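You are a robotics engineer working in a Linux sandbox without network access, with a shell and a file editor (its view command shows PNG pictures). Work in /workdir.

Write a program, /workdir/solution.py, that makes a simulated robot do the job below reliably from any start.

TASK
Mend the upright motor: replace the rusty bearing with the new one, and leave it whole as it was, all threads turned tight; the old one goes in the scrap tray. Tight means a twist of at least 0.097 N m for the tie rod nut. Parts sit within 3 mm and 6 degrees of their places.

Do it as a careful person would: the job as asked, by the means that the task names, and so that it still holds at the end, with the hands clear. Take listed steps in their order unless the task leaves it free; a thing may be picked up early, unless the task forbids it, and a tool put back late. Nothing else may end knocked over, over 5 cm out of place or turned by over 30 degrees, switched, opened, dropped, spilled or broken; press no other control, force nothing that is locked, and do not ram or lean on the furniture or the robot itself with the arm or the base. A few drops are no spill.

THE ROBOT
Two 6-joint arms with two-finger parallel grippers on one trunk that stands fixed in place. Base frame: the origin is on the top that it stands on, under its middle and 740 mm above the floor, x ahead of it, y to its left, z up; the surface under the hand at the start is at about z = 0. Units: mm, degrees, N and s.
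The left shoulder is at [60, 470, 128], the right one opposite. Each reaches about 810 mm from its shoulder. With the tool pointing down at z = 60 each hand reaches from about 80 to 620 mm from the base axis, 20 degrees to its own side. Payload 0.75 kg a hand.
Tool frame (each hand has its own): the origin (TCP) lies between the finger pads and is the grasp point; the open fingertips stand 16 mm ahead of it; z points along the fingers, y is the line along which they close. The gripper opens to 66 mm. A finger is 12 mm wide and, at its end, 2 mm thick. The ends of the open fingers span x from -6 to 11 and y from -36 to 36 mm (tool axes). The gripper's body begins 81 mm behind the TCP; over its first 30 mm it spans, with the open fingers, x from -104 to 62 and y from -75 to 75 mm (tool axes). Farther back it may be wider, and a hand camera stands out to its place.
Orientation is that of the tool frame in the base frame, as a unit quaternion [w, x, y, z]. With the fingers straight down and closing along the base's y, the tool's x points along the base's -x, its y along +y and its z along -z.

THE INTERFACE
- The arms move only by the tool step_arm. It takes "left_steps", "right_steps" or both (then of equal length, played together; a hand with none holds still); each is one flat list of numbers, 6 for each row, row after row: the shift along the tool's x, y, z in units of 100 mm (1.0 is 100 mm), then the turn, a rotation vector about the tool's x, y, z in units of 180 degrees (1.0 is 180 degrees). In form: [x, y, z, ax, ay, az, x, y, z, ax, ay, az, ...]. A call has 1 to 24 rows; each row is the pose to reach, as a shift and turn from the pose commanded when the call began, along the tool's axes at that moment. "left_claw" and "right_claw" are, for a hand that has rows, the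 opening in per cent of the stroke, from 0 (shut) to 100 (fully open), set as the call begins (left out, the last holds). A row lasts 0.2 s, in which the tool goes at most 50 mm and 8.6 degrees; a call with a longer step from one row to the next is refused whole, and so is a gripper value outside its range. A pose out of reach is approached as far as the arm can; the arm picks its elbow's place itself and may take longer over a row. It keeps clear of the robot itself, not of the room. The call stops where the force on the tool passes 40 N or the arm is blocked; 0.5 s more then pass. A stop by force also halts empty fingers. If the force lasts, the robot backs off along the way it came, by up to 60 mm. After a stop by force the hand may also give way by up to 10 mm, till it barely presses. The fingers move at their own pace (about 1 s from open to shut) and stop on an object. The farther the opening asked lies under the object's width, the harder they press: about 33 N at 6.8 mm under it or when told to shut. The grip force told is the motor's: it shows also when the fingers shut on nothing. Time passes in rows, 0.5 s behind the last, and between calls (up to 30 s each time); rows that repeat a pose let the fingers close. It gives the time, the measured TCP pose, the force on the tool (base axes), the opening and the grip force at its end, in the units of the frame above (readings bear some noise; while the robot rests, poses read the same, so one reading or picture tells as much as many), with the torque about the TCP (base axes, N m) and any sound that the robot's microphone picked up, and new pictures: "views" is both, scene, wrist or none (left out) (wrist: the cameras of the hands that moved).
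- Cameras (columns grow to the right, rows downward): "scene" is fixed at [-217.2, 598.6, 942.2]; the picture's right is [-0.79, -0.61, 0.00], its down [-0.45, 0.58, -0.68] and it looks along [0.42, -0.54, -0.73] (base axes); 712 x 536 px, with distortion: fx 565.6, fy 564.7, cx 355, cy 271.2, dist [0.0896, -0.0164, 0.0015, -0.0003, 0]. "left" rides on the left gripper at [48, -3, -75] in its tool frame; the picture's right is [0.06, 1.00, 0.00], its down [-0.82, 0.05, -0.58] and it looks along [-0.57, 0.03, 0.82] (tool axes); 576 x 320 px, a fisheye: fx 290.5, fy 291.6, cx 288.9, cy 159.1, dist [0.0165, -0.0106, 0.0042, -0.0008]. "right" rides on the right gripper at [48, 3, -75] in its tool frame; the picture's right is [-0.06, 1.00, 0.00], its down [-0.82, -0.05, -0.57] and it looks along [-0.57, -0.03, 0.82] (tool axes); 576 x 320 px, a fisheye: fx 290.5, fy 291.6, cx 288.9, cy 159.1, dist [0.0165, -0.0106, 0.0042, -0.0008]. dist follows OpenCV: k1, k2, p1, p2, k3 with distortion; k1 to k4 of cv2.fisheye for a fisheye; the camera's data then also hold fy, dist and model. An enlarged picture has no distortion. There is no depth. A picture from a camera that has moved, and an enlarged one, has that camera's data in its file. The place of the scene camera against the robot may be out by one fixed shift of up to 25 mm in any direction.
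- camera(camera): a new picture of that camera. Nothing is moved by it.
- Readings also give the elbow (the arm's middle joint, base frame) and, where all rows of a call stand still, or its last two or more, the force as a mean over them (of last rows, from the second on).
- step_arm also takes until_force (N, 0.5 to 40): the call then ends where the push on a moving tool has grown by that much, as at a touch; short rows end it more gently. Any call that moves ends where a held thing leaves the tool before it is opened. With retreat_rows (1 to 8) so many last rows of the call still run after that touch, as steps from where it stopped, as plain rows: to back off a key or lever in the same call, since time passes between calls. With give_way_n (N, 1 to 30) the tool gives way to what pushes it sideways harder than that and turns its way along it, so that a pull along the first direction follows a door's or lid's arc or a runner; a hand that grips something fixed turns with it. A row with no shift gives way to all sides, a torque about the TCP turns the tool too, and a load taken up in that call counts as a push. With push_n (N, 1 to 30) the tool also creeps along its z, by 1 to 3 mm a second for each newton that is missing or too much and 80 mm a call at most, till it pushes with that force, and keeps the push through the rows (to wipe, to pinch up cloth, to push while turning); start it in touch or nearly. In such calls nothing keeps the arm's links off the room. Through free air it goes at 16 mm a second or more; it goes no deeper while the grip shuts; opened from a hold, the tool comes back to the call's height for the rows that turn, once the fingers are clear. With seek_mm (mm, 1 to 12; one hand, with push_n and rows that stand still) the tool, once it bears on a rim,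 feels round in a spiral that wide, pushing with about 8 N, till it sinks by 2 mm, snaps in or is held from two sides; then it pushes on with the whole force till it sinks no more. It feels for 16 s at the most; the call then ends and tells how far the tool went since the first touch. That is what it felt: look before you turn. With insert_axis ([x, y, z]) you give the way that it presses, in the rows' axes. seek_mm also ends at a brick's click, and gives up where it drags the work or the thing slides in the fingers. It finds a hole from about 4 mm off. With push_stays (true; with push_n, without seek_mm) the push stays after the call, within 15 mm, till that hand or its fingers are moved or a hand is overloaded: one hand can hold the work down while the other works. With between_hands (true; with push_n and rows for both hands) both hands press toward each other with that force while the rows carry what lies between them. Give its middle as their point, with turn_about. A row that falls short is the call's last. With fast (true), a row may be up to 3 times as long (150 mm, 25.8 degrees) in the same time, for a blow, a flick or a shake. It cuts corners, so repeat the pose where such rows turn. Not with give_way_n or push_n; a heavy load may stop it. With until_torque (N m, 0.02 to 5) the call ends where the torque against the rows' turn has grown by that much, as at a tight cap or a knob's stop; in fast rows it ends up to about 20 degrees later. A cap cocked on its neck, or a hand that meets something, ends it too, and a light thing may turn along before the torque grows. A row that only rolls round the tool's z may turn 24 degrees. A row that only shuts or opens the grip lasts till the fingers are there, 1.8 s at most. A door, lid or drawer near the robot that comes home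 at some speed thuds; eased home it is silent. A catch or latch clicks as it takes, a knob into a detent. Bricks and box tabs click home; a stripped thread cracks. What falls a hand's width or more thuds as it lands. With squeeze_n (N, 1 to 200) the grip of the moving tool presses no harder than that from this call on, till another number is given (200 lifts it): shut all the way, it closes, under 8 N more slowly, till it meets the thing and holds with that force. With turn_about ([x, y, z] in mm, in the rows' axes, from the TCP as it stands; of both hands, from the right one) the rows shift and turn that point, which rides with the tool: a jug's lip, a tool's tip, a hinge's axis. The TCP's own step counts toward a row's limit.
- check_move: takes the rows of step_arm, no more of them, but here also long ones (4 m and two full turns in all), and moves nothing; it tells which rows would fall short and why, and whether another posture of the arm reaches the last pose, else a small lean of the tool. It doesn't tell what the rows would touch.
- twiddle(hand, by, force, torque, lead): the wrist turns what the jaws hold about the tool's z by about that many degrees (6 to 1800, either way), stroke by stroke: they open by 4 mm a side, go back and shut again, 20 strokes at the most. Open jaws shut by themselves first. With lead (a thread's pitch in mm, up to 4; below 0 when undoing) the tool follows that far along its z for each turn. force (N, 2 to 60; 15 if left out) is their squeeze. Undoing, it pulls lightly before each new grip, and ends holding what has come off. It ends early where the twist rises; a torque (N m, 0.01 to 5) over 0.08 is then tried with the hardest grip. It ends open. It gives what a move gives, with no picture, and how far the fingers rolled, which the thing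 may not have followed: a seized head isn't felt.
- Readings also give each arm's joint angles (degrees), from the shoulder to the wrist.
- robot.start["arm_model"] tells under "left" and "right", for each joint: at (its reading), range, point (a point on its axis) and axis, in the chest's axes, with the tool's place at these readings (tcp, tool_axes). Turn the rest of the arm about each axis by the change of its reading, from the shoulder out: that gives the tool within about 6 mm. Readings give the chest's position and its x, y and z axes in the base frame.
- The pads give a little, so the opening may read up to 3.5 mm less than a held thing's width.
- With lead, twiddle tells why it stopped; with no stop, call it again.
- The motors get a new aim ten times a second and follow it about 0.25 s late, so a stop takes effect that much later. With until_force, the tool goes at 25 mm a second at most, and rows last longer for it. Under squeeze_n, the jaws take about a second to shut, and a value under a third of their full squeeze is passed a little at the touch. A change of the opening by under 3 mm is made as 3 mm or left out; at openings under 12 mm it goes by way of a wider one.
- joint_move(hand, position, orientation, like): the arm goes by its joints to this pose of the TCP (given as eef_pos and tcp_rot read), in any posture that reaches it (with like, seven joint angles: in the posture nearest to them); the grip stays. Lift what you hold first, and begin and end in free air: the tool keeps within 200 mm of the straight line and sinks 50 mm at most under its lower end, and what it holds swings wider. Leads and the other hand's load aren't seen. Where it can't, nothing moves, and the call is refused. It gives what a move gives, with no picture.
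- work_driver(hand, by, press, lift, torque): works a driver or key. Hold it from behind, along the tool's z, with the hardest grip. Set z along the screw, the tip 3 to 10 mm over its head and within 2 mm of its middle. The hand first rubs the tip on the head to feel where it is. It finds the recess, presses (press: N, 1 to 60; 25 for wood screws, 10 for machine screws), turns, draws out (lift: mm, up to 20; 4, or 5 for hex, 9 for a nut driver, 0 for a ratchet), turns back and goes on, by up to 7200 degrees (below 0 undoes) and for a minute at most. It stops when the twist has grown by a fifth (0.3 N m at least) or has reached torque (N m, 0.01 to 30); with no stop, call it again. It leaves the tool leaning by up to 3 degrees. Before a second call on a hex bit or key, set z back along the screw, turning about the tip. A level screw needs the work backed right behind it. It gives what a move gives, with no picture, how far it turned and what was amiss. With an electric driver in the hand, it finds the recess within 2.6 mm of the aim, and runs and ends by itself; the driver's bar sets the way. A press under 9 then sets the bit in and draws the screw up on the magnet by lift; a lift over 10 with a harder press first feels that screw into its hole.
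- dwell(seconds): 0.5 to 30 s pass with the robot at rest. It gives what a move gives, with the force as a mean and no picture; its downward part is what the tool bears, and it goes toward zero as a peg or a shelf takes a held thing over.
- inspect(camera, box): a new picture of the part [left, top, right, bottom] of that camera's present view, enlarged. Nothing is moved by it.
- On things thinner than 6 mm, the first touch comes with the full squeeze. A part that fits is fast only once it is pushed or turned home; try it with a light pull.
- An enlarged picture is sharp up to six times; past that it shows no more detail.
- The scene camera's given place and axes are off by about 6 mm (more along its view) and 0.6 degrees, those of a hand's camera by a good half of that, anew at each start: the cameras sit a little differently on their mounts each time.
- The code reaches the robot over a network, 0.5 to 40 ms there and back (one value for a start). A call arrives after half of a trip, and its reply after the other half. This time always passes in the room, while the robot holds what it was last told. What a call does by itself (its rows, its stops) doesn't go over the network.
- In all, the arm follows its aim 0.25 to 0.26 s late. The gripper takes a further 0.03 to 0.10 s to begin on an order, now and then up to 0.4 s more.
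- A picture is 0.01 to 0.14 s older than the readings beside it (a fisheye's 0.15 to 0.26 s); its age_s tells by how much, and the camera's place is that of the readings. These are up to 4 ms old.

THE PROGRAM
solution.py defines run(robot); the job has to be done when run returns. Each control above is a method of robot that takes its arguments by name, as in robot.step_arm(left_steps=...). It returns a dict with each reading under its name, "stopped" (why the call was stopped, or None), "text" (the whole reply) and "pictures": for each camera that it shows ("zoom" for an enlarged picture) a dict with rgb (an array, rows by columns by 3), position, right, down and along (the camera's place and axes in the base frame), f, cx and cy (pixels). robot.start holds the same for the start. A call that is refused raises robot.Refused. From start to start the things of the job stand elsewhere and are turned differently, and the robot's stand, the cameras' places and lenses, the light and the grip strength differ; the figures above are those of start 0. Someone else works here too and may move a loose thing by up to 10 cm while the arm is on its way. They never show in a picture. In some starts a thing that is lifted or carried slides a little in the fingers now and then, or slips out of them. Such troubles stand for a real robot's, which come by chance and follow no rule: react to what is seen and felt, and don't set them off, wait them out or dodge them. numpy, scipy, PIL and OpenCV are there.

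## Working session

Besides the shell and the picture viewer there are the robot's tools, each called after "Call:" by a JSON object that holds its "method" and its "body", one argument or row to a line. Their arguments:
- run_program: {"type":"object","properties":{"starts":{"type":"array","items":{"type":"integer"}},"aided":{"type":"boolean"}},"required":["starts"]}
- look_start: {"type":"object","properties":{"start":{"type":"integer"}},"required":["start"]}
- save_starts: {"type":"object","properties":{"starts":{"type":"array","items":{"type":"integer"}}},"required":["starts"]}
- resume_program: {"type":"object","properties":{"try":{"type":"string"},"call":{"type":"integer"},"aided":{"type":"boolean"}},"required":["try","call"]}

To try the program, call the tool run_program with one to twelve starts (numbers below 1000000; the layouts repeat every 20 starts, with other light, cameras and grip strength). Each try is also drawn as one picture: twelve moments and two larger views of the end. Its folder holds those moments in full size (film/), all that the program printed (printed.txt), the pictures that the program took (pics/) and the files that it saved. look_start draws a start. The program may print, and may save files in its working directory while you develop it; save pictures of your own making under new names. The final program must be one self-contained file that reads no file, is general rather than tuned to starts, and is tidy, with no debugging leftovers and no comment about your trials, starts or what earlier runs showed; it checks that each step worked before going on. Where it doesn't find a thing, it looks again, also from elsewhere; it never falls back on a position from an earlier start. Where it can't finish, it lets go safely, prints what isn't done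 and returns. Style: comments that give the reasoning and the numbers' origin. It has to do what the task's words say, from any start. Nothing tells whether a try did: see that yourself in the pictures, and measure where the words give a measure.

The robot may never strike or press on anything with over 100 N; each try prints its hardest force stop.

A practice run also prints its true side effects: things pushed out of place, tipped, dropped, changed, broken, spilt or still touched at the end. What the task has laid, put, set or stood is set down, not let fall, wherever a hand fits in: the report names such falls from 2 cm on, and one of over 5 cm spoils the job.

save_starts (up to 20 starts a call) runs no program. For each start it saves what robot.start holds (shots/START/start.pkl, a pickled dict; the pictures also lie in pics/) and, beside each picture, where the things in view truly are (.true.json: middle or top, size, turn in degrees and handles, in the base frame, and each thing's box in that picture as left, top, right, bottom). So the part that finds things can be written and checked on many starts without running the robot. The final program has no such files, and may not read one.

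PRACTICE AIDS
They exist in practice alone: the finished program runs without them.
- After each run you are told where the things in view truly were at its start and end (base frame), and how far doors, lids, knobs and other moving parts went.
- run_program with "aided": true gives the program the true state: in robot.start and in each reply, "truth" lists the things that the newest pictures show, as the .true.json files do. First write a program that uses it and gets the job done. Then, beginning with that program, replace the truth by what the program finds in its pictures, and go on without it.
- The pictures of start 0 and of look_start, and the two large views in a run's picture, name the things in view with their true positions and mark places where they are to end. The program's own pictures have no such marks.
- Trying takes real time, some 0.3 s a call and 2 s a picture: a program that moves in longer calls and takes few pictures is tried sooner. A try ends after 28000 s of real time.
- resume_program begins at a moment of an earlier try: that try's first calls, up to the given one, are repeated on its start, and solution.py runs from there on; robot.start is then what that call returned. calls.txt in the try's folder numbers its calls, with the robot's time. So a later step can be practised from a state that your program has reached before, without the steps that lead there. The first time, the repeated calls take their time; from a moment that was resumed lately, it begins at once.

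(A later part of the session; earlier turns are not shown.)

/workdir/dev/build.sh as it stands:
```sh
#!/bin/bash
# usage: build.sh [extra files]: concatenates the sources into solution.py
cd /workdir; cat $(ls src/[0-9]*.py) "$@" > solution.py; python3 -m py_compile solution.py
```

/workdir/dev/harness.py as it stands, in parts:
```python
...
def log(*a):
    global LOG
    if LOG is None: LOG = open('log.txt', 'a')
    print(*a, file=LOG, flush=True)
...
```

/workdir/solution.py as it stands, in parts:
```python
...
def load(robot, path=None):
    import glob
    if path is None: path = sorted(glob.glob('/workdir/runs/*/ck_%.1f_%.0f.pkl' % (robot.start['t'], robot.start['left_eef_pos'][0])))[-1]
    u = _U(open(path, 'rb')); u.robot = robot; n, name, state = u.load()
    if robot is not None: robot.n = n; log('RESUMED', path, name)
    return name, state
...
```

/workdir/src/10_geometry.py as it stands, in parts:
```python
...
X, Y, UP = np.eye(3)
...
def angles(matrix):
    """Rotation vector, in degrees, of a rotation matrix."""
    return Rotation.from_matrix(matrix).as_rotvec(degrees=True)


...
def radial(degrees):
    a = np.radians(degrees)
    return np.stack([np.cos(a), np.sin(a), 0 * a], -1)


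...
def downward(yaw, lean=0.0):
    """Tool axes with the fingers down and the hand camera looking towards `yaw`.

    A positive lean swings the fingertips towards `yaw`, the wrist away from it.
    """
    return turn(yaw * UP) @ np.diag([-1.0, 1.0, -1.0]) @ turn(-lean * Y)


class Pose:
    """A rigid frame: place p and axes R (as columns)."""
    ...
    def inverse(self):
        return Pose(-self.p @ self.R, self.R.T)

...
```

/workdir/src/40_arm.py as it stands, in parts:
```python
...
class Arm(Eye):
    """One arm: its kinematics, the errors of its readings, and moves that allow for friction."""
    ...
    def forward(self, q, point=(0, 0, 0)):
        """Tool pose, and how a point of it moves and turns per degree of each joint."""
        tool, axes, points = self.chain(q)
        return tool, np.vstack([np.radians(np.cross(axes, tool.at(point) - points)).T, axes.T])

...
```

```bash
cd /workdir; grep -l check_move dev/*.py runs/*/solution.py 2>/dev/null; python3 - <<'EOF'
import pickle
s=pickle.load(open('/workdir/shots/0/start.pkl','rb'))
print(s['arm_model']['left']); print(s['text'][:3000])
EOF
grep -h "meet the robot" runs/0[0-2]*/printed.txt runs/0[0-2]*/log.txt 2>/dev/null | cut -c1-400 | head -30
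```

```text
dev/t11.py
dev/t7.py
runs/016_start0/solution.py
runs/017_start0/solution.py
runs/018_start0/solution.py
runs/019_start0/solution.py
runs/019_start17/solution.py
runs/019_start2/solution.py
runs/019_start3/solution.py
runs/025_start0/solution.py
runs/026_start0/solution.py
runs/026_start21/solution.py
runs/027_start0/solution.py
runs/028_start0/solution.py
runs/029_start0/solution.py
runs/030_start0/solution.py
runs/030_start1/solution.py
runs/030_start3/solution.py
runs/030_start5/solution.py
runs/031_start0/solution.py
runs/031_start10/solution.py
runs/031_start11/solution.py
runs/031_start12/solution.py
runs/031_start14/solution.py
runs/031_start3/solution.py
runs/031_start4/solution.py
runs/031_start5/solution.py
runs/031_start6/solution.py
runs/031_start7/solution.py
runs/031_start8/solution.py
runs/031_start9/solution.py
{'at': [59.69, 11.13, 0.0, 61.16, 0.06, 109.03, 59.36], 'range': [[-175.0, 175.0], [-104.0, 70.0], [0.0, 0.0], [2.0, 178.0], [-175.0, 175.0], [-105.0, 126.0], [-175.0, 175.0]], 'point': [[60.0, 470.0, -48.0], [60.0, 470.0, 0.0], [60.0, 470.0, 0.0], [118.7, 369.6, 282.9], [214.9, 205.1, 343.7], [262.9, 122.8, 374.2], [261.6, 124.9, 269.5]], 'axis': [[0.0, 0.0, -1.0], [0.8633, 0.5047, 0.0], [0.0, 0.0, 0.0], [0.8633, 0.5047, 0.0], [-0.4807, 0.8224, -0.3043], [0.8635, 0.5044, -0.001], [0.0124, -0.0193, 0.9997]], 'slides': [False, False, False, False, False, False, False], 'tcp': [260.5, 126.7, 174.5], 'tool_axes': [[-0.9999, 0.0052, 0.0117], [0.0054, 0.9998, 0.0193], [-0.0116, 0.0193, -0.9997]]}
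t: 0.0
left_eef_pos: [260.5, 126.7, 302.3]
left_tcp_rot: [-0.006, 0.003, 1.0, 0.01]
left_wrist_force: [0.3, -0.2, 0.6]
left_ft_torque: [0.0, 0.0, -0.01]
left_width: 65.9
left_grasp_force: 0.0
left_joint angles: [59.7, 11.1, 0.0, 61.2, 0.1, 109.0, 59.4]
left_elbow: [118.8, 370.1, 410.9]
right_eef_pos: [275.5, -84.9, 302.6]
right_tcp_rot: [-0.005, -0.004, 1.0, -0.009]
right_wrist_force: [1.2, -0.4, 0.7]
right_ft_torque: [0.0, 0.0, 0.03]
right_width: 65.9
right_grasp_force: 0.0
right_joint angles: [60.7, 22.7, 0.0, 43.7, 0.1, 114.8, 60.3]
right_elbow: [143.1, -320.8, 382.0]
chest position: [-0.0, -0.0, 128.1]
chest axes: [[1.0, 0.0, 0.0], [0.0, 1.0, 0.0], [0.0, 0.0, 1.0]]
215 170 -80 [ 78.98 -36.32 124.48   0.    91.89  -1.07] left hand would fall short: row 1 (row 1: the arm would meet the robot's body; short by 16.0 mm and 5.0 degrees; no clear posture reaches the last pose from here; it does with the tool turned by [-3.0
215 170 10 [ 78.96 -36.34 124.49   0.05  91.86  88.92] left hand would fall short: row 1 (row 1: the arm would meet the robot's body; short by 21.0 mm and 1.0 degrees; no clear posture reaches the last pose from here; it does with the tool turned by [-12.
215 170 100 None left hand would fall short: row 1 (row 1: the arm would meet the robot's body; short by 17.0 mm and 7.0 degrees; no clear posture reaches the last pose from here; it does with the tool turned by [-12.
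215 200 -80 [ 78.98 -30.28 120.75   0.    89.58  -1.06] left hand would fall short: row 1 (row 1: the arm would meet the robot's body; short by 16.0 mm and 5.0 degrees; no clear posture reaches the last pose from here; it does with the tool turned by [-3.0
215 200 10 [ 78.97 -30.31 120.77   0.05  89.54  88.92] left hand would fall short: row 1 (row 1: the arm would meet the robot's body; short by 20.0 mm and 1.0 degrees; no clear posture reaches the last pose from here; it does with the tool turned by [-12.
215 200 100 None left hand would fall short: row 1 (row 1: the arm would meet the robot's body; short by 17.0 mm and 7.0 degrees; no clear posture reaches the last pose from here; it does with the tool turned by [-12.
215 230 -80 [ 78.98 -24.39 116.53   0.    87.91  -1.06] left hand would fall short: row 1 (row 1: the arm would meet the robot's body; short by 18.0 mm and 6.0 degrees; no clear posture reaches the last pose from here; it does with the tool turned by [-3.0
215 230 10 [ 78.97 -24.41 116.55   0.05  87.87  88.93] left hand would fall short: row 1 (row 1: the arm would meet the robot's body; short by 20.0 mm and 1.0 degrees; no clear posture reaches the last pose from here; it does with the tool turned by [-12.
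215 230 100 None left hand would fall short: row 1 (row 1: the arm would meet the robot's body; short by 17.0 mm and 8.0 degrees; no clear posture reaches the last pose from here; it does with the tool turned by [-12.
215 260 -80 [ 78.99 -18.63 111.82   0.    86.86  -1.06] left hand would fall short: row 1 (row 1: the arm would meet the robot's body; short by 17.0 mm and 7.0 degrees; no clear posture reaches the last pose from here; it does with the tool turned by [-3.0
215 260 10 [ 78.98 -18.65 111.84   0.05  86.82  88.93] left hand would fall short: row 1 (row 1: the arm would meet the robot's body; short by 17.0 mm and 1.0 degrees; no clear posture reaches the last pose from here; it does with the tool turned by [-12.
215 260 100 None left hand would fall short: row 1 (row 1: the arm would meet the robot's body; short by 17.0 mm and 9.0 degrees; no clear posture reaches the last pose from here; it does with the tool turned by [-12.
215 290 -80 [ 78.99 -12.96 106.61   0.    86.4   -1.06] left hand would fall short: row 1 (row 1: the arm would meet the robot's body; short by 17.0 mm and 7.0 degrees; no clear posture reaches the last pose from here; it does with the tool turned by [-3.0
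215 290 10 [ 78.98 -12.98 106.63   0.05  86.36  88.93] left hand would fall short: row 1 (row 1: the arm would meet the robot's body; short by 17.0 mm and 1.0 degrees; no clear posture reaches the last pose from here; it does with the tool turned by [-12.
215 290 100 None left hand would fall short: row 1 (row 1: the arm would meet the robot's body; short by 17.0 mm and 10.0 degrees; no clear posture reaches the last pose from here; it does with the tool turned by [-12
120 170 -80 [ 78.98 -33.43 141.19   0.    72.29  -1.07] left hand would fall short: row 1 (row 1: the arm would meet the robot's body; short by 18.0 mm and 5.0 degrees; no clear posture reaches the last pose from here; it does with the tool turned by [-3.0
120 170 10 [ 78.96 -33.45 141.21   0.05  72.25  88.9 ] left hand would fall short: row 1 (row 1: the arm would meet the robot's body; short by 22.0 mm and 1.0 degrees; no clear posture reaches the last pose from here; it does with the tool turned by [-12.
120 170 100 None left hand would fall short: row 1 (row 1: the arm would meet the robot's body; short by 18.0 mm and 6.0 degrees; no clear posture reaches the last pose from here; it does with the tool turned by [-12.
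120 200 -80 [ 78.98 -26.7  136.8    0.    69.95  -1.07] left hand would fall short: row 1 (row 1: the arm would meet the robot's body; short by 19.0 mm and 5.0 degrees; no clear posture reaches the last pose from here; it does with the tool turned by [-3.0
120 200 10 [ 78.97 -26.72 136.82   0.05  69.91  88.91] left hand would fall short: row 1 (row 1: the arm would meet the robot's body; short by 24.0 mm and 1.0 degrees; no clear posture reaches the last pose from here; it does with the tool turned by [-12.
120 200 100 None left hand would fall short: row 1 (row 1: the arm would meet the robot's body; short by 20.0 mm and 7.0 degrees; no clear posture reaches the last pose from here; it does with the tool turned by [-12.
120 230 -80 [ 78.98 -20.42 131.99   0.    68.48  -1.06] left hand would fall short: row 1 (row 1: the arm would meet the robot's body; short by 20.0 mm and 6.0 degrees; no clear posture reaches the last pose from here; it does with the tool turned by [-3.0
120 230 10 [ 78.97 -20.44 132.01   0.05  68.44  88.91] left hand would fall short: row 1 (row 1: the arm would meet the robot's body; short by 25.0 mm and 1.0 degrees; no clear posture reaches the last pose from here; it does with the tool turned by [-12.
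120 230 100 None left hand would fall short: row 1 (row 1: the arm would meet the robot's body; short by 20.0 mm and 8.0 degrees; no clear posture reaches the last pose from here; it does with the tool turned by [-12.
120 260 -80 [ 78.99 -14.5  126.78   0.    67.78  -1.06] left hand would fall short: row 1 (row 1: the arm would meet the robot's body; short by 21.0 mm and 7.0 degrees; no clear posture reaches the last pose from here; it does with the tool turned by [-3.0
120 260 10 [ 78.98 -14.53 126.8    0.05  67.73  88.91] left hand would fall short: row 1 (row 1: the arm would meet the robot's body; short by 25.0 mm and 1.0 degrees; no clear posture reaches the last pose from here; it does with the tool turned by [-12.
120 260 100 None left hand would fall short: row 1 (row 1: the arm would meet the robot's body; short by 22.0 mm and 9.0 degrees; no clear posture reaches the last pose from here; it does with the tool turned by [-12.
120 290 -80 [ 78.99  -8.86 121.19   0.    67.73  -1.06] left hand would fall short: row 1 (row 1: the arm would meet the robot's body; short by 23.0 mm and 7.0 degrees; no clear posture reaches the last pose from here; it does with the tool turned by [-3.0
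120 290 10 [ 78.98  -8.89 121.21   0.05  67.68  88.91] left hand would fall short: row 1 (row 1: the arm would meet the robot's body; short by 25.0 mm and 1.0 degrees; no clear posture reaches the last pose from here; it does with the tool turned by [-12.
120 290 100 None left hand would fall short: row 1 (row 1: the arm would meet the robot's body; short by 22.0 mm and 9.0 degrees; no clear posture reaches the last pose from here; it does with the tool turned by [-12.
```

```bash
cd /workdir; cat > dev/t12.py <<'EOF'

def run(robot):
    arm = Arm(robot, 'left')
    def probe(pose, tag):
        step = arm.reading.inverse() @ pose
        r = robot.check_move(left_steps=[float(v) for v in (*step.p / 100, *angles(step.R) / 180)])
        log(tag, [l for l in r['text'].split('\n') if 'hand' in l or 'reach' in l][:2])
    for r in (80, 100, 130, 160, 200):
        for yaw in (0, 90, 180, -90):
            probe(Pose(r * radial(20.) + 60 * UP, downward(yaw)), 'r%d yaw%d' % (r, yaw))
    for sw in (75, 78, 82, 86, 90, 95, 100, 110, 125, 140, 160, -70, -80, -90, -110, -140):
        for sh, el in ((10, 80), (-40, 100)):
            probe(arm.forward(np.array([sw, sh, el, 0, 90, 0.]))[0], 'swing %d sh %d' % (sw, sh))
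    for p in ((82, 72, 19), (82, 72, 60), (85, 51, 19)):
        for yaw in range(0, 360, 45):
            probe(Pose(p, downward(yaw)), '%s yaw%d' % (p, yaw))
EOF
dev/build.sh dev/harness.py dev/t12.py
```

```text
(no output)
```

Call:
{"method": "run_program", "body": {
  "starts": [2],
  "aided": true
}}

```text
start 2: the program ran to its end; ended at 3 s after 76 calls; force stops 0; side effects: none; picture: runs/032_start2/film.png
truly, at the start (base frame, mm): ribbed end shield middle [200.0, 100.0, 139.0], turned -90.0 degrees; new bearing middle [82.0, 72.0, 6.0], turned 79.0 degrees; tie rod nut middle [200.0, 168.0, 142.0], turned -90.0 degrees; tie rod nut middle [200.0, 32.0, 142.0], turned -90.0 degrees; scrap tray top [251.0, -85.0, 4.0], turned -165.0 degrees; leaflet middle [510.0, 430.0, 133.0], turned -90.0 degrees
truly, at the end (base frame, mm): ribbed end shield middle [200.0, 100.0, 139.0], turned -90.0 degrees; new bearing middle [82.0, 72.0, 6.0], turned 79.0 degrees; tie rod nut middle [200.0, 168.0, 142.0], turned -90.0 degrees; tie rod nut middle [200.0, 32.0, 142.0], turned -90.0 degrees; scrap tray top [251.0, -85.0, 4.0], turned -165.0 degrees; leaflet middle [510.0, 430.0, 133.0], turned -90.0 degrees
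```

```bash
cd /workdir; cut -c1-330 runs/032_start2/log.txt | sed 's/left hand would fall short: row 1 (row 1: //; s/no clear posture reaches the last pose from here/NOPOSTURE/; s/the arm would meet the robot.s body/BODY/'
```

```text
r80 yaw0 ["BODY; short by 127.0 mm and 0.0 degrees; NOPOSTURE; it does with the tool turned by [0.0, 30.0, 0.0] degrees about the base axes)"]
r80 yaw90 ["BODY; short by 125.0 mm and 27.0 degrees; NOPOSTURE; it does with the tool turned by [0.0, 30.0, 0.0] degrees about the base axes)"]
r80 yaw180 ["BODY; short by 126.0 mm and 53.0 degrees; NOPOSTURE; it does with the tool turned by [0.0, 30.0, 0.0] degrees about the base axes)"]
r80 yaw-90 ["BODY; short by 126.0 mm and 27.0 degrees; NOPOSTURE; it does with the tool turned by [0.0, 30.0, 0.0] degrees about the base axes)"]
r100 yaw0 ["BODY; short by 102.0 mm and 0.0 degrees; NOPOSTURE; it does with the tool turned by [-21.0, 21.0, -1.0] degrees about the base axes)"]
r100 yaw90 ["BODY; short by 99.0 mm and 21.0 degrees; NOPOSTURE; it does with the tool turned by [-21.0, 21.0, -1.0] degrees about the base axes)"]
r100 yaw180 ["BODY; short by 101.0 mm and 45.0 degrees; NOPOSTURE; it does with the tool turned by [-21.0, 21.0, -1.0] degrees about the base axes)"]
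r100 yaw-90 ["BODY; short by 100.0 mm and 22.0 degrees; NOPOSTURE; it does with the tool turned by [0.0, 30.0, 0.0] degrees about the base axes)"]
r130 yaw0 ["BODY; short by 60.0 mm and 0.0 degrees; NOPOSTURE; it does with the tool turned by [-11.0, 11.0, 0.0] degrees about the base axes)"]
r130 yaw90 ["BODY; short by 58.0 mm and 13.0 degrees; NOPOSTURE; it does with the tool turned by [-11.0, 11.0, 0.0] degrees about the base axes)"]
r130 yaw180 ["BODY; short by 59.0 mm and 28.0 degrees; NOPOSTURE; it does with the tool turned by [-11.0, 11.0, 0.0] degrees about the base axes)"]
r130 yaw-90 ["BODY; short by 59.0 mm and 13.0 degrees; NOPOSTURE; it does with the tool turned by [0.0, 15.0, 0.0] degrees about the base axes)"]
r160 yaw0 ["BODY; short by 11.0 mm and 0.0 degrees; NOPOSTURE; it does with the tool turned by [-15.0, 0.0, 0.0] degrees about the base axes)"]
r160 yaw90 ["BODY; short by 13.0 mm and 3.0 degrees; NOPOSTURE; it does with the tool turned by [-15.0, 0.0, 0.0] degrees about the base axes)"]
r160 yaw180 ["BODY; short by 12.0 mm and 6.0 degrees; NOPOSTURE; it does with the tool turned by [-15.0, 0.0, 0.0] degrees about the base axes)"]
r160 yaw-90 ["BODY; short by 13.0 mm and 3.0 degrees; NOPOSTURE; it does with the tool turned by [0.0, 15.0, 0.0] degrees about the base axes)"]
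r200 yaw0 ['every row is in reach']
r200 yaw90 ['every row is in reach']
r200 yaw180 ['every row is in reach']
r200 yaw-90 ['every row is in reach']
swing 75 sh 10 ['every row is in reach']
swing 75 sh -40 ['every row is in reach']
swing 78 sh 10 ["BODY; short by 14.0 mm and 4.0 degrees; NOPOSTURE; it does with the tool turned by [-3.0, 15.0, 0.0] degrees about the base axes)"]
swing 78 sh -40 ["BODY; short by 10.0 mm and 3.0 degrees; NOPOSTURE; it does with the tool turned by [-3.0, 13.0, -8.0] degrees about the base axes)"]
swing 82 sh 10 ["BODY; short by 49.0 mm and 13.0 degrees; NOPOSTURE; it does with the tool turned by [-2.0, 15.0, 0.0] degrees about the base axes)"]
swing 82 sh -40 ["BODY; short by 23.0 mm and 8.0 degrees; NOPOSTURE; it does with the tool turned by [-2.0, 13.0, -8.0] degrees about the base axes)"]
swing 86 sh 10 ["BODY; short by 82.0 mm and 22.0 degrees; NOPOSTURE; it does with the tool turned by [-2.0, 30.0, 0.0] degrees about the base axes)"]
swing 86 sh -40 ["BODY; short by 35.0 mm and 12.0 degrees; NOPOSTURE; it does with the tool turned by [-1.0, 13.0, -8.0] degrees about the base axes)"]
swing 90 sh 10 ["BODY; short by 111.0 mm and 29.0 degrees; NOPOSTURE; it does with the tool turned by [0.0, 30.0, 0.0] degrees about the base axes)"]
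swing 90 sh -40 ["BODY; short by 47.0 mm and 17.0 degrees; NOPOSTURE; it does with the tool turned by [0.0, 13.0, -8.0] degrees about the base axes)"]
swing 95 sh 10 ["BODY; short by 146.0 mm and 38.0 degrees; NOPOSTURE)"]
swing 95 sh -40 ["BODY; short by 61.0 mm and 21.0 degrees; NOPOSTURE; it does with the tool turned by [1.0, 13.0, -8.0] degrees about the base axes)"]
swing 100 sh 10 ["BODY; short by 180.0 mm and 45.0 degrees; NOPOSTURE)"]
swing 100 sh -40 ["BODY; short by 77.0 mm and 26.0 degrees; NOPOSTURE; it does with the tool turned by [5.0, 25.0, -15.0] degrees about the base axes)"]
swing 110 sh 10 ["BODY; short by 238.0 mm and 59.0 degrees; NOPOSTURE)"]
swing 110 sh -40 ["BODY; short by 104.0 mm and 35.0 degrees; NOPOSTURE; it does with the tool turned by [9.0, 24.0, -15.0] degrees about the base axes)"]
swing 125 sh 10 ["BODY; short by 316.0 mm and 76.0 degrees; NOPOSTURE)"]
swing 125 sh -40 ["BODY; short by 138.0 mm and 45.0 degrees; NOPOSTURE; it does with the tool turned by [-28.0, -3.0, 10.0] degrees about the base axes)"]
swing 140 sh 10 ["BODY; short by 377.0 mm and 91.0 degrees; NOPOSTURE)"]
swing 140 sh -40 ["BODY; short by 163.0 mm and 54.0 degrees; NOPOSTURE; it does with the tool turned by [-28.0, 5.0, 10.0] degrees about the base axes)"]
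swing 160 sh 10 ["BODY; short by 437.0 mm and 108.0 degrees; NOPOSTURE)"]
swing 160 sh -40 ["BODY; short by 174.0 mm and 59.0 degrees; NOPOSTURE; it does with the tool turned by [-25.0, 14.0, 10.0] degrees about the base axes)"]
swing -70 sh 10 ["BODY; short by 61.0 mm and 7.0 degrees; NOPOSTURE; it does with the tool turned by [5.0, 14.0, 0.0] degrees about the base axes)"]
swing -70 sh -40 ["BODY; short by 23.0 mm and 4.0 degrees; NOPOSTURE; it does with the tool turned by [-7.0, 12.0, 5.0] degrees about the base axes)"]
swing -80 sh 10 ["BODY; short by 160.0 mm and 21.0 degrees; NOPOSTURE)"]
swing -80 sh -40 ["BODY; short by 54.0 mm and 9.0 degrees; NOPOSTURE; it does with the tool turned by [2.0, 13.0, 7.0] degrees about the base axes)"]
swing -90 sh 10 ["BODY; short by 235.0 mm and 32.0 degrees; NOPOSTURE)"]
swing -90 sh -40 ["BODY; short by 81.0 mm and 16.0 degrees; NOPOSTURE; it does with the tool turned by [0.0, 26.0, 15.0] degrees about the base axes)"]
swing -110 sh 10 ["BODY; short by 341.0 mm and 53.0 degrees; NOPOSTURE)"]
swing -110 sh -40 ['joint 5 at its end (1 is at the shoulder); short by 240.0 mm and 52.0 degrees; NOPOSTURE; it does with the tool turned by [13.0, 25.0, 11.0] degrees about the base axes)']
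swing -140 sh 10 ["the arm can't take that pose from this posture; short by 419.0 mm and 80.0 degrees; NOPOSTURE)"]
swing -140 sh -40 ['joint 5 at its end (1 is at the shoulder); short by 321.0 mm and 84.0 degrees; NOPOSTURE)']
(82, 72, 19) yaw0 ["BODY; short by 108.0 mm and 0.0 degrees; NOPOSTURE; it does with the tool turned by [-21.0, 21.0, -1.0] degrees about the base axes)"]
(82, 72, 19) yaw45 ["BODY; short by 108.0 mm and 12.0 degrees; NOPOSTURE; it does with the tool turned by [-21.0, 21.0, -1.0] degrees about the base axes)"]
(82, 72, 19) yaw90 ["BODY; short by 105.0 mm and 22.0 degrees; NOPOSTURE; it does with the tool turned by [-21.0, 21.0, -1.0] degrees about the base axes)"]
(82, 72, 19) yaw135 ['joint 6 at its end (1 is at the shoulder); short by 111.0 mm and 36.0 degrees; NOPOSTURE; it does with the tool turned by [-21.0, 21.0, -1.0] degrees about the base axes)']
(82, 72, 19) yaw180 ["BODY; short by 107.0 mm and 46.0 degrees; NOPOSTURE; it does with the tool turned by [-21.0, 21.0, -1.0] degrees about the base axes)"]
(82, 72, 19) yaw225 ["BODY; short by 107.0 mm and 34.0 degrees; NOPOSTURE; it does with the tool turned by [-21.0, 21.0, -1.0] degrees about the base axes)"]
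(82, 72, 19) yaw270 ["BODY; short by 106.0 mm and 22.0 degrees; NOPOSTURE; it does with the tool turned by [0.0, 30.0, 0.0] degrees about the base axes)"]
(82, 72, 19) yaw315 ["BODY; short by 108.0 mm and 12.0 degrees; NOPOSTURE; it does with the tool turned by [-21.0, 21.0, -1.0] degrees about the base axes)"]
(82, 72, 60) yaw0 ["BODY; short by 103.0 mm and 0.0 degrees; NOPOSTURE; it does with the tool turned by [-21.0, 21.0, -1.0] degrees about the base axes)"]
(82, 72, 60) yaw45 ["BODY; short by 103.0 mm and 12.0 degrees; NOPOSTURE; it does with the tool turned by [-21.0, 21.0, -1.0] degrees about the base axes)"]
(82, 72, 60) yaw90 ["BODY; short by 98.0 mm and 22.0 degrees; NOPOSTURE; it does with the tool turned by [-21.0, 21.0, -1.0] degrees about the base axes)"]
(82, 72, 60) yaw135 ['joint 6 at its end (1 is at the shoulder); short by 104.0 mm and 36.0 degrees; NOPOSTURE; it does with the tool turned by [-21.0, 21.0, -1.0] degrees about the base axes)']
(82, 72, 60) yaw180 ["BODY; short by 101.0 mm and 46.0 degrees; NOPOSTURE; it does with the tool turned by [-21.0, 21.0, -1.0] degrees about the base axes)"]
(82, 72, 60) yaw225 ["BODY; short by 102.0 mm and 35.0 degrees; NOPOSTURE; it does with the tool turned by [-21.0, 21.0, -1.0] degrees about the base axes)"]
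(82, 72, 60) yaw270 ["BODY; short by 100.0 mm and 22.0 degrees; NOPOSTURE; it does with the tool turned by [0.0, 30.0, 0.0] degrees about the base axes)"]
(82, 72, 60) yaw315 ["BODY; short by 105.0 mm and 12.0 degrees; NOPOSTURE; it does with the tool turned by [-21.0, 21.0, -1.0] degrees about the base axes)"]
(85, 51, 19) yaw0 ["BODY; short by 113.0 mm and 0.0 degrees; NOPOSTURE; it does with the tool turned by [-21.0, 21.0, -1.0] degrees about the base axes)"]
(85, 51, 19) yaw45 ["BODY; short by 113.0 mm and 12.0 degrees; NOPOSTURE; it does with the tool turned by [-21.0, 21.0, -1.0] degrees about the base axes)"]
(85, 51, 19) yaw90 ["BODY; short by 109.0 mm and 22.0 degrees; NOPOSTURE; it does with the tool turned by [-21.0, 21.0, -1.0] degrees about the base axes)"]
(85, 51, 19) yaw135 ['joint 6 at its end (1 is at the shoulder); short by 114.0 mm and 36.0 degrees; NOPOSTURE; it does with the tool turned by [-21.0, 21.0, -1.0] degrees about the base axes)']
(85, 51, 19) yaw180 ["BODY; short by 111.0 mm and 47.0 degrees; NOPOSTURE; it does with the tool turned by [-21.0, 21.0, -1.0] degrees about the base axes)"]
(85, 51, 19) yaw225 ["BODY; short by 112.0 mm and 35.0 degrees; NOPOSTURE; it does with the tool turned by [-21.0, 21.0, -1.0] degrees about the base axes)"]
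(85, 51, 19) yaw270 ["BODY; short by 111.0 mm and 23.0 degrees; NOPOSTURE; it does with the tool turned by [0.0, 30.0, 0.0] degrees about the base axes)"]
(85, 51, 19) yaw315 ["BODY; short by 113.0 mm and 12.0 degrees; NOPOSTURE; it does with the tool turned by [-21.0, 21.0, -1.0] degrees about the base axes)"]
```

```bash
cd /workdir; wc -l src/* dev/*.py; cat src/10_geometry.py src/20_shapes.py
```

```text
   105 src/10_geometry.py
   190 src/20_shapes.py
   205 src/30_vision.py
   321 src/40_arm.py
   330 src/50_bench.py
   553 src/60_job.py
    26 dev/ba.py
    66 dev/base.py
    17 dev/common.py
    28 dev/fing.py
    48 dev/fing2.py
    33 dev/fit.py
    60 dev/harness.py
    15 dev/ident.py
    21 dev/lib.py
    21 dev/main.py
    13 dev/mos.py
     1 dev/opt.py
    79 dev/plansim.py
    20 dev/plot.py
    19 dev/poke.py
    20 dev/poke2.py
    21 dev/stiff.py
    23 dev/t1.py
    17 dev/t10.py
    14 dev/t11.py
    16 dev/t12.py
    26 dev/t2.py
    28 dev/t3.py
    26 dev/t4.py
    23 dev/t5.py
    15 dev/t6.py
    19 dev/t7.py
    17 dev/t8.py
    12 dev/t9.py
    62 dev/trace.py
    14 dev/tri.py
    61 dev/trk.py
   108 dev/vis.py
  2693 total
from contextlib import suppress
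from functools import lru_cache, partial

import cv2
import numpy as np
from scipy.optimize import least_squares
from scipy.spatial.transform import Rotation

X, Y, UP = np.eye(3)


class Trouble(Exception):
    """A step did not work and could not be put right."""


# ---------------------------------------------------------------- geometry

def turn(vector):
    """Rotation matrix of a rotation vector in degrees."""
    return Rotation.from_rotvec(vector, degrees=True).as_matrix()


def angles(matrix):
    """Rotation vector, in degrees, of a rotation matrix."""
    return Rotation.from_matrix(matrix).as_rotvec(degrees=True)


def norm(v):
    return np.linalg.norm(v, axis=-1)


def unit(v):
    return v / norm(v)[..., None]


def radial(degrees):
    a = np.radians(degrees)
    return np.stack([np.cos(a), np.sin(a), 0 * a], -1)


def beyond(value, limit):
    return max(0.0, value - limit)


def heading(v):
    return np.degrees(np.arctan2(v[1], v[0]))


def wrap(a, period=360):
    return (a + period / 2) % period - period / 2


def flat(p, z=0.0):
    return np.array([p[0], p[1], z], float)


def downward(yaw, lean=0.0):
    """Tool axes with the fingers down and the hand camera looking towards `yaw`.

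    A positive lean swings the fingertips towards `yaw`, the wrist away from it.
    """
    return turn(yaw * UP) @ np.diag([-1.0, 1.0, -1.0]) @ turn(-lean * Y)


class Pose:
    """A rigid frame: place p and axes R (as columns)."""

    def __init__(self, p=(0, 0, 0), R=np.eye(3)):
        self.p, self.R = np.array(p, float), np.array(R, float)

    def __matmul__(self, other):
        return Pose(self.at(other.p), self.R @ other.R)

    def at(self, points):
        return np.asarray(points, float) @ self.R.T + self.p

    def local(self, points):
        return (np.asarray(points, float) - self.p) @ self.R

    def inverse(self):
        return Pose(-self.p @ self.R, self.R.T)

    def moved(self, shift):
        return Pose(self.p + shift, self.R)

    def nudged(self, x, pivot):
        """Turned by x[3:] about the pivot, then shifted by x[:3]."""
        Q = turn(x[3:])
        return Pose(pivot + Q @ (self.p - pivot) + x[:3], Q @ self.R)

    def gap(self, other):
        """Shift and turn that lead from this pose to the other."""
        return np.r_[other.p - self.p, angles(other.R @ self.R.T)]

    @property
    def yaw(self):
        return heading(self.R[:, 0])

    @property
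    def tilt(self):
        return np.degrees(np.arccos(min(1.0, abs(self.R[2, 2]))))


def upright(p, yaw=0.0):
    return Pose(p, turn(yaw * UP))


# ---------------------------------------------------------------- shapes

class Shape:
    """Points on the edges of a body, and the solids that can hide them.

    Each edge row holds a point, its tangent and the normals of the two faces that meet there.
    """

    def __init__(self, *parts):
        self.rows, self.sides, self.cylinders, self.boxes = (
            sum((getattr(part, name) for part in parts), [])
            for name in ("rows", "sides", "cylinders", "boxes"))

    def add(self, *fields):
        self.rows.append(np.stack(np.broadcast_arrays(*fields), 1).astype(float))

    def line(self, a, b, face1, face2, n):
        a, b = np.array(a, float), np.array(b, float)
        self.add(a + (b - a) * ((np.arange(n) + 0.5) / n)[:, None], unit(b - a), face1, face2)

    def lathe(self, profile, n, at=(0, 0), foot=0.0, arc=(0, 360)):
        """Circles at the corners of an (r, z) profile that runs up outside, then inward."""
        profile = np.array(profile, float) + (0, foot)
        run = unit(np.diff(profile, axis=0))
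        e = radial(arc[0] + (np.arange(n) + 0.5) * (arc[1] - arc[0]) / n)
        for i in range(1, len(profile) - 1):
            faces = [dz * e - dr * UP for dr, dz in run[i - 1:i + 1]]
            self.add(flat(at, profile[i, 1]) + profile[i, 0] * e, np.cross(UP, e), *faces)

    def seen_from(self, eye):
        """Points and tangents of the edges that an eye at this place can see."""
        rows = list(self.rows)
        for x, y, r, z0, z1, n in self.sides:  # outlines of round sides depend on the eye
            d = eye[:2] - (x, y)
            half = np.degrees(np.arccos(min(1, r / norm(d))))
            for e in radial(heading(d) + np.array([-half, half])):
                P = flat((x, y)) + r * e + np.linspace(z0, z1, n)[:, None] * UP
                rows.append(np.stack(np.broadcast_arrays(P, UP, eye - P, eye - P), 1))
        rows = np.concatenate(rows)
        to_eye = unit(eye - rows[:, 0])
        rows = rows[np.einsum("nfk,nk->nf", rows[:, 2:], to_eye).max(1) > 0.05]
        rows = rows[~self.hides(rows[:, 0], eye)]
        return rows[:, 0], rows[:, 1]

    def hides(self, P, eye):
        """Whether the way from each point to the eye cuts through over 0.8 mm of a solid."""
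        D = unit(eye - P)
        hidden = np.zeros(len(P), bool)

        def slab(o, d, low, high):
            d = np.where(np.abs(d) < 1e-9, 1e-9, d)
            return np.sort([(low - o) / d, (high - o) / d], axis=0)

        for x, y, r, z0, z1 in self.cylinders:
            o = P[:, :2] - (x, y)
            a, b = (D[:, :2] ** 2).sum(1) + 1e-9, (o * D[:, :2]).sum(1)
            h = np.sqrt(np.maximum(b * b - a * ((o * o).sum(1) - r * r), 0))
            t0, t1 = slab(P[:, 2], D[:, 2], z0, z1)
            hidden |= np.minimum(t1, (h - b) / a) > np.maximum(t0, (-h - b) / a).clip(0) + 0.8
        for yaw, low, high in self.boxes:
            Q = turn(yaw * UP)
            t0, t1 = slab(P @ Q, D @ Q, np.array(low), np.array(high))
            hidden |= t1.min(1) > t0.max(1).clip(0) + 0.8
        return hidden


# All dimensions (mm) are measured from enlarged pictures. A part's frame has its origin under
# its middle. The motor's has the tie rods on its y axis and the terminal box at -x.
RODS, ROD_TOP = (68.0, -68.0), 150.0
SHAFT_TOP, BEARING_SEAT = 148.0, 135.0
SHIELD_SEAT, NUT_SEAT = 125.0, 136.0
PITCH = 1.25  # the nuts are M8
THREAD_START = NUT_SEAT + 6 * PITCH  # a nut is free after six turns, and rests here
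TRAY_HALF, TRAY_FLOOR, TRAY_RIM = np.array([70.0, 50.0]), 4.0, 32.0
TIP = 16.0  # the fingertips stand this far ahead of the TCP


def housing_shape():
    s = Shape()
    for e in radial(np.arange(0, 360, 90.0)):
        t = np.cross(UP, e)
        for half, z, *faces in ((82.7, 9.6, UP, e + UP), (84, 8.3, e, e + UP), (84, 0, e, e)):
            s.line(half * e - 80 * t + z * UP, half * e + 80 * t + z * UP, *faces, 30)
        for half, z in ((73.1, 15.0), (52.1, 54.2)):  # bolts of the plate and of the flange
            at = ((e + t) * half)[:2]
            s.lathe([(4.8, z - 1), (4.8, z), (0, z)], 14, at)
            s.lathe([(6.6, z - 6), (6.6, z - 4.8), (0, z - 4.8)], 14, at)
            s.cylinders.append((*at, 4.8, z - 6, z - 0.5))
    s.lathe([(83, 40.1), (84, 40.1), (84, 47.2), (82.5, 48.7), (0, 48.7)], 140)
    s.cylinders += [(0, 0, 83.5, 40, 47.2), (0, 0, 55.7, 48, 122.3)]
    for yaw in range(5, 360, 10):  # cooling fins, left out at the rods and at the box
        if abs(yaw % 180 - 90) < 10 or abs(yaw - 180) < 20:
            continue
        e = radial(float(yaw))
        t = np.cross(UP, e)
        s.boxes.append((yaw, (50, -1.2, 58), (63.1, 1.2, 118.8)))
        for side in (-1.2 * t, 1.2 * t):
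            corner = 63.1 * e + side + 118.8 * UP
            s.line(63.1 * e + side + 58 * UP, corner, e, unit(side), 7)
            s.line(57 * e + side + 121.6 * UP, corner, UP + e / 2, unit(side), 3)
    s.boxes.append((0, (-88.7, -22.7, 62), (-40, 22.7, 111.5)))  # the terminal box
    for x, y, side in ((-89.2, -23.2, -1), (-85.2, 23.2, 1)):
        s.line((x, -22, 113), (x, 22, 113), side * X, UP, 16)
        s.line((-82, y, 112.1), (-60, y, 112.1), side * Y, UP, 10)
    for y in RODS:
        s.sides.append((0, y, 4, 54, 110, 10))
        s.lathe([(4, 147), (2.67, ROD_TOP), (0, ROD_TOP)], 12, (0, y))
        s.cylinders.append((0, y, 3.8, 50, 147))
        s.boxes.append((0, (-8.5, y - 9, 115), (8.5, y + 9, 124.7)))
    return s


def inside_shape():
    """What shows when the shield is off: the housing's rim, the rotor and the shaft."""
    s = Shape()
    s.lathe([(55.9, 120), (55.9, 124.8), (52, 124.8)], 100)
    s.lathe([(52, 125), (52, 127.4), (50.8, 129), (47, 128.8), (47, 120)], 100)
    s.lathe([(26.9, 110), (26.9, 122.6), (0, 122.6)], 70)
    s.lathe([(10.1, 123), (10.1, BEARING_SEAT), (0, BEARING_SEAT)], 24)
    s.lathe([(7.5, 140), (7.5, 146.4), (6.05, SHAFT_TOP), (0, SHAFT_TOP)], 24)
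    s.cylinders += [(0, 0, 9.8, 120, 134.6), (0, 0, 7.2, 120, 146.2)]
    s.sides += [(0, y, 4, 127, 146, 8) for y in RODS]
    return s


def shield_shape(foot=0.0):
    s = Shape()
    s.lathe([(56, 0), (56, 8.8), (54, 10.9), (0, 10.9)], 140, foot=foot)
    s.lathe([(23.5, 15), (23.5, 25.8), (21.5, 28), (0, 28)], 60, foot=foot)  # the hub
    s.cylinders += [(0, 0, r, foot, foot + z)
                    for r, z in ((55.7, 8.8), (53.7, 10.6), (23.2, 25.8), (21.2, 27.7))]
    s.sides += [(0, 0, 23.5, foot + 16, foot + 24, 4), (0, 0, 56, foot + 1, foot + 8, 3)]
    for e in radial(np.arange(0, 360, 60.0)):  # ribs
        for side in (-1.3 * np.cross(UP, e), 1.3 * np.cross(UP, e)):
            s.line(24 * e + side + (foot + 14.6) * UP, 49.7 * e + side + (foot + 11.4) * UP,
                   UP, unit(side), 10)
    for y in RODS:  # lugs
        out = np.sign(y) * 90
        s.lathe([(9.9, 0), (9.9, 10.5), (0, 10.5)], 24, (0, y), foot, (out - 110, out + 110))
        s.cylinders.append((0, y, 9.5, foot, foot + 10))
        s.boxes.append((out, (54, -7, foot), (68, 7, foot + 10.5)))
    return s


def bearing_shape(foot=0.0):
    s = Shape()
    s.lathe([(16, 0), (17.5, 0.9), (17.5, 10.1), (16, 11)], 60, foot=foot)
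    s.lathe([(16, 11), (14.8, 10.9), (10.4, 10.9), (8.4, 11), (7.5, 10)], 48, foot=foot)
    s.sides.append((0, 0, 17.5, foot + 2, foot + 9, 3))
    s.cylinders.append((0, 0, 17.2, foot + 0.5, foot + 10))
    return s


def nut_shape():
    """A hexagon nut with corners on its x axis and a chamfered top."""
    s = Shape()
    s.lathe([(7, 10), (6.35, 10.9), (4.95, 10.9), (4.2, 10.1)], 30)
    for yaw in range(0, 360, 60):
        a, face, b = radial(yaw + np.array([0.0, 30, 60]))
        s.line(7.5 * a, 7.5 * b, face, face, 8)
        s.line(7.5 * a + UP, 7.5 * a + 9 * UP, face, radial(yaw - 30.0), 6)
    s.cylinders.append((0, 0, 6.3, 0, 10))
    return s


def tray_shape():
    s = Shape()
    for yaw in range(0, 360, 90):
        e, t = radial(yaw + np.array([0.0, 90]))
        out, half = TRAY_HALF if yaw % 180 == 0 else TRAY_HALF[::-1]
        for inset, z, *faces in ((0, 0, e, e), (0, TRAY_RIM, e, UP), (3, TRAY_RIM, UP, UP)):
            middle = (out - inset) * e + z * UP
            s.line(middle - (half - 4) * t, middle + (half - 4) * t, *faces, 30)
        s.line(out * e + half * t, out * e + half * t + TRAY_RIM * UP, e, t, 8)
    return s


def finger_shape(width):
    """Outline of the two fingertips as the hand camera sees it, in the tool's frame."""
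    s = Shape()
    for side in (-1, 1):
        def corner(x, y, z):
            return x, side * (width / 2 - 0.09 + y), z
        far, near, outer = corner(-1.58, 0, TIP), corner(8.45, 0, TIP), corner(8.45, 1.59, TIP)
        for a, b, n in ((far, near, 14), (near, outer, 2), (far, corner(-13.09, 3.22, -16), 24),
                        (outer, corner(14.62, 16.27, -16), 24)):
            s.line(a, b, -UP, -UP, n)
    return s
```

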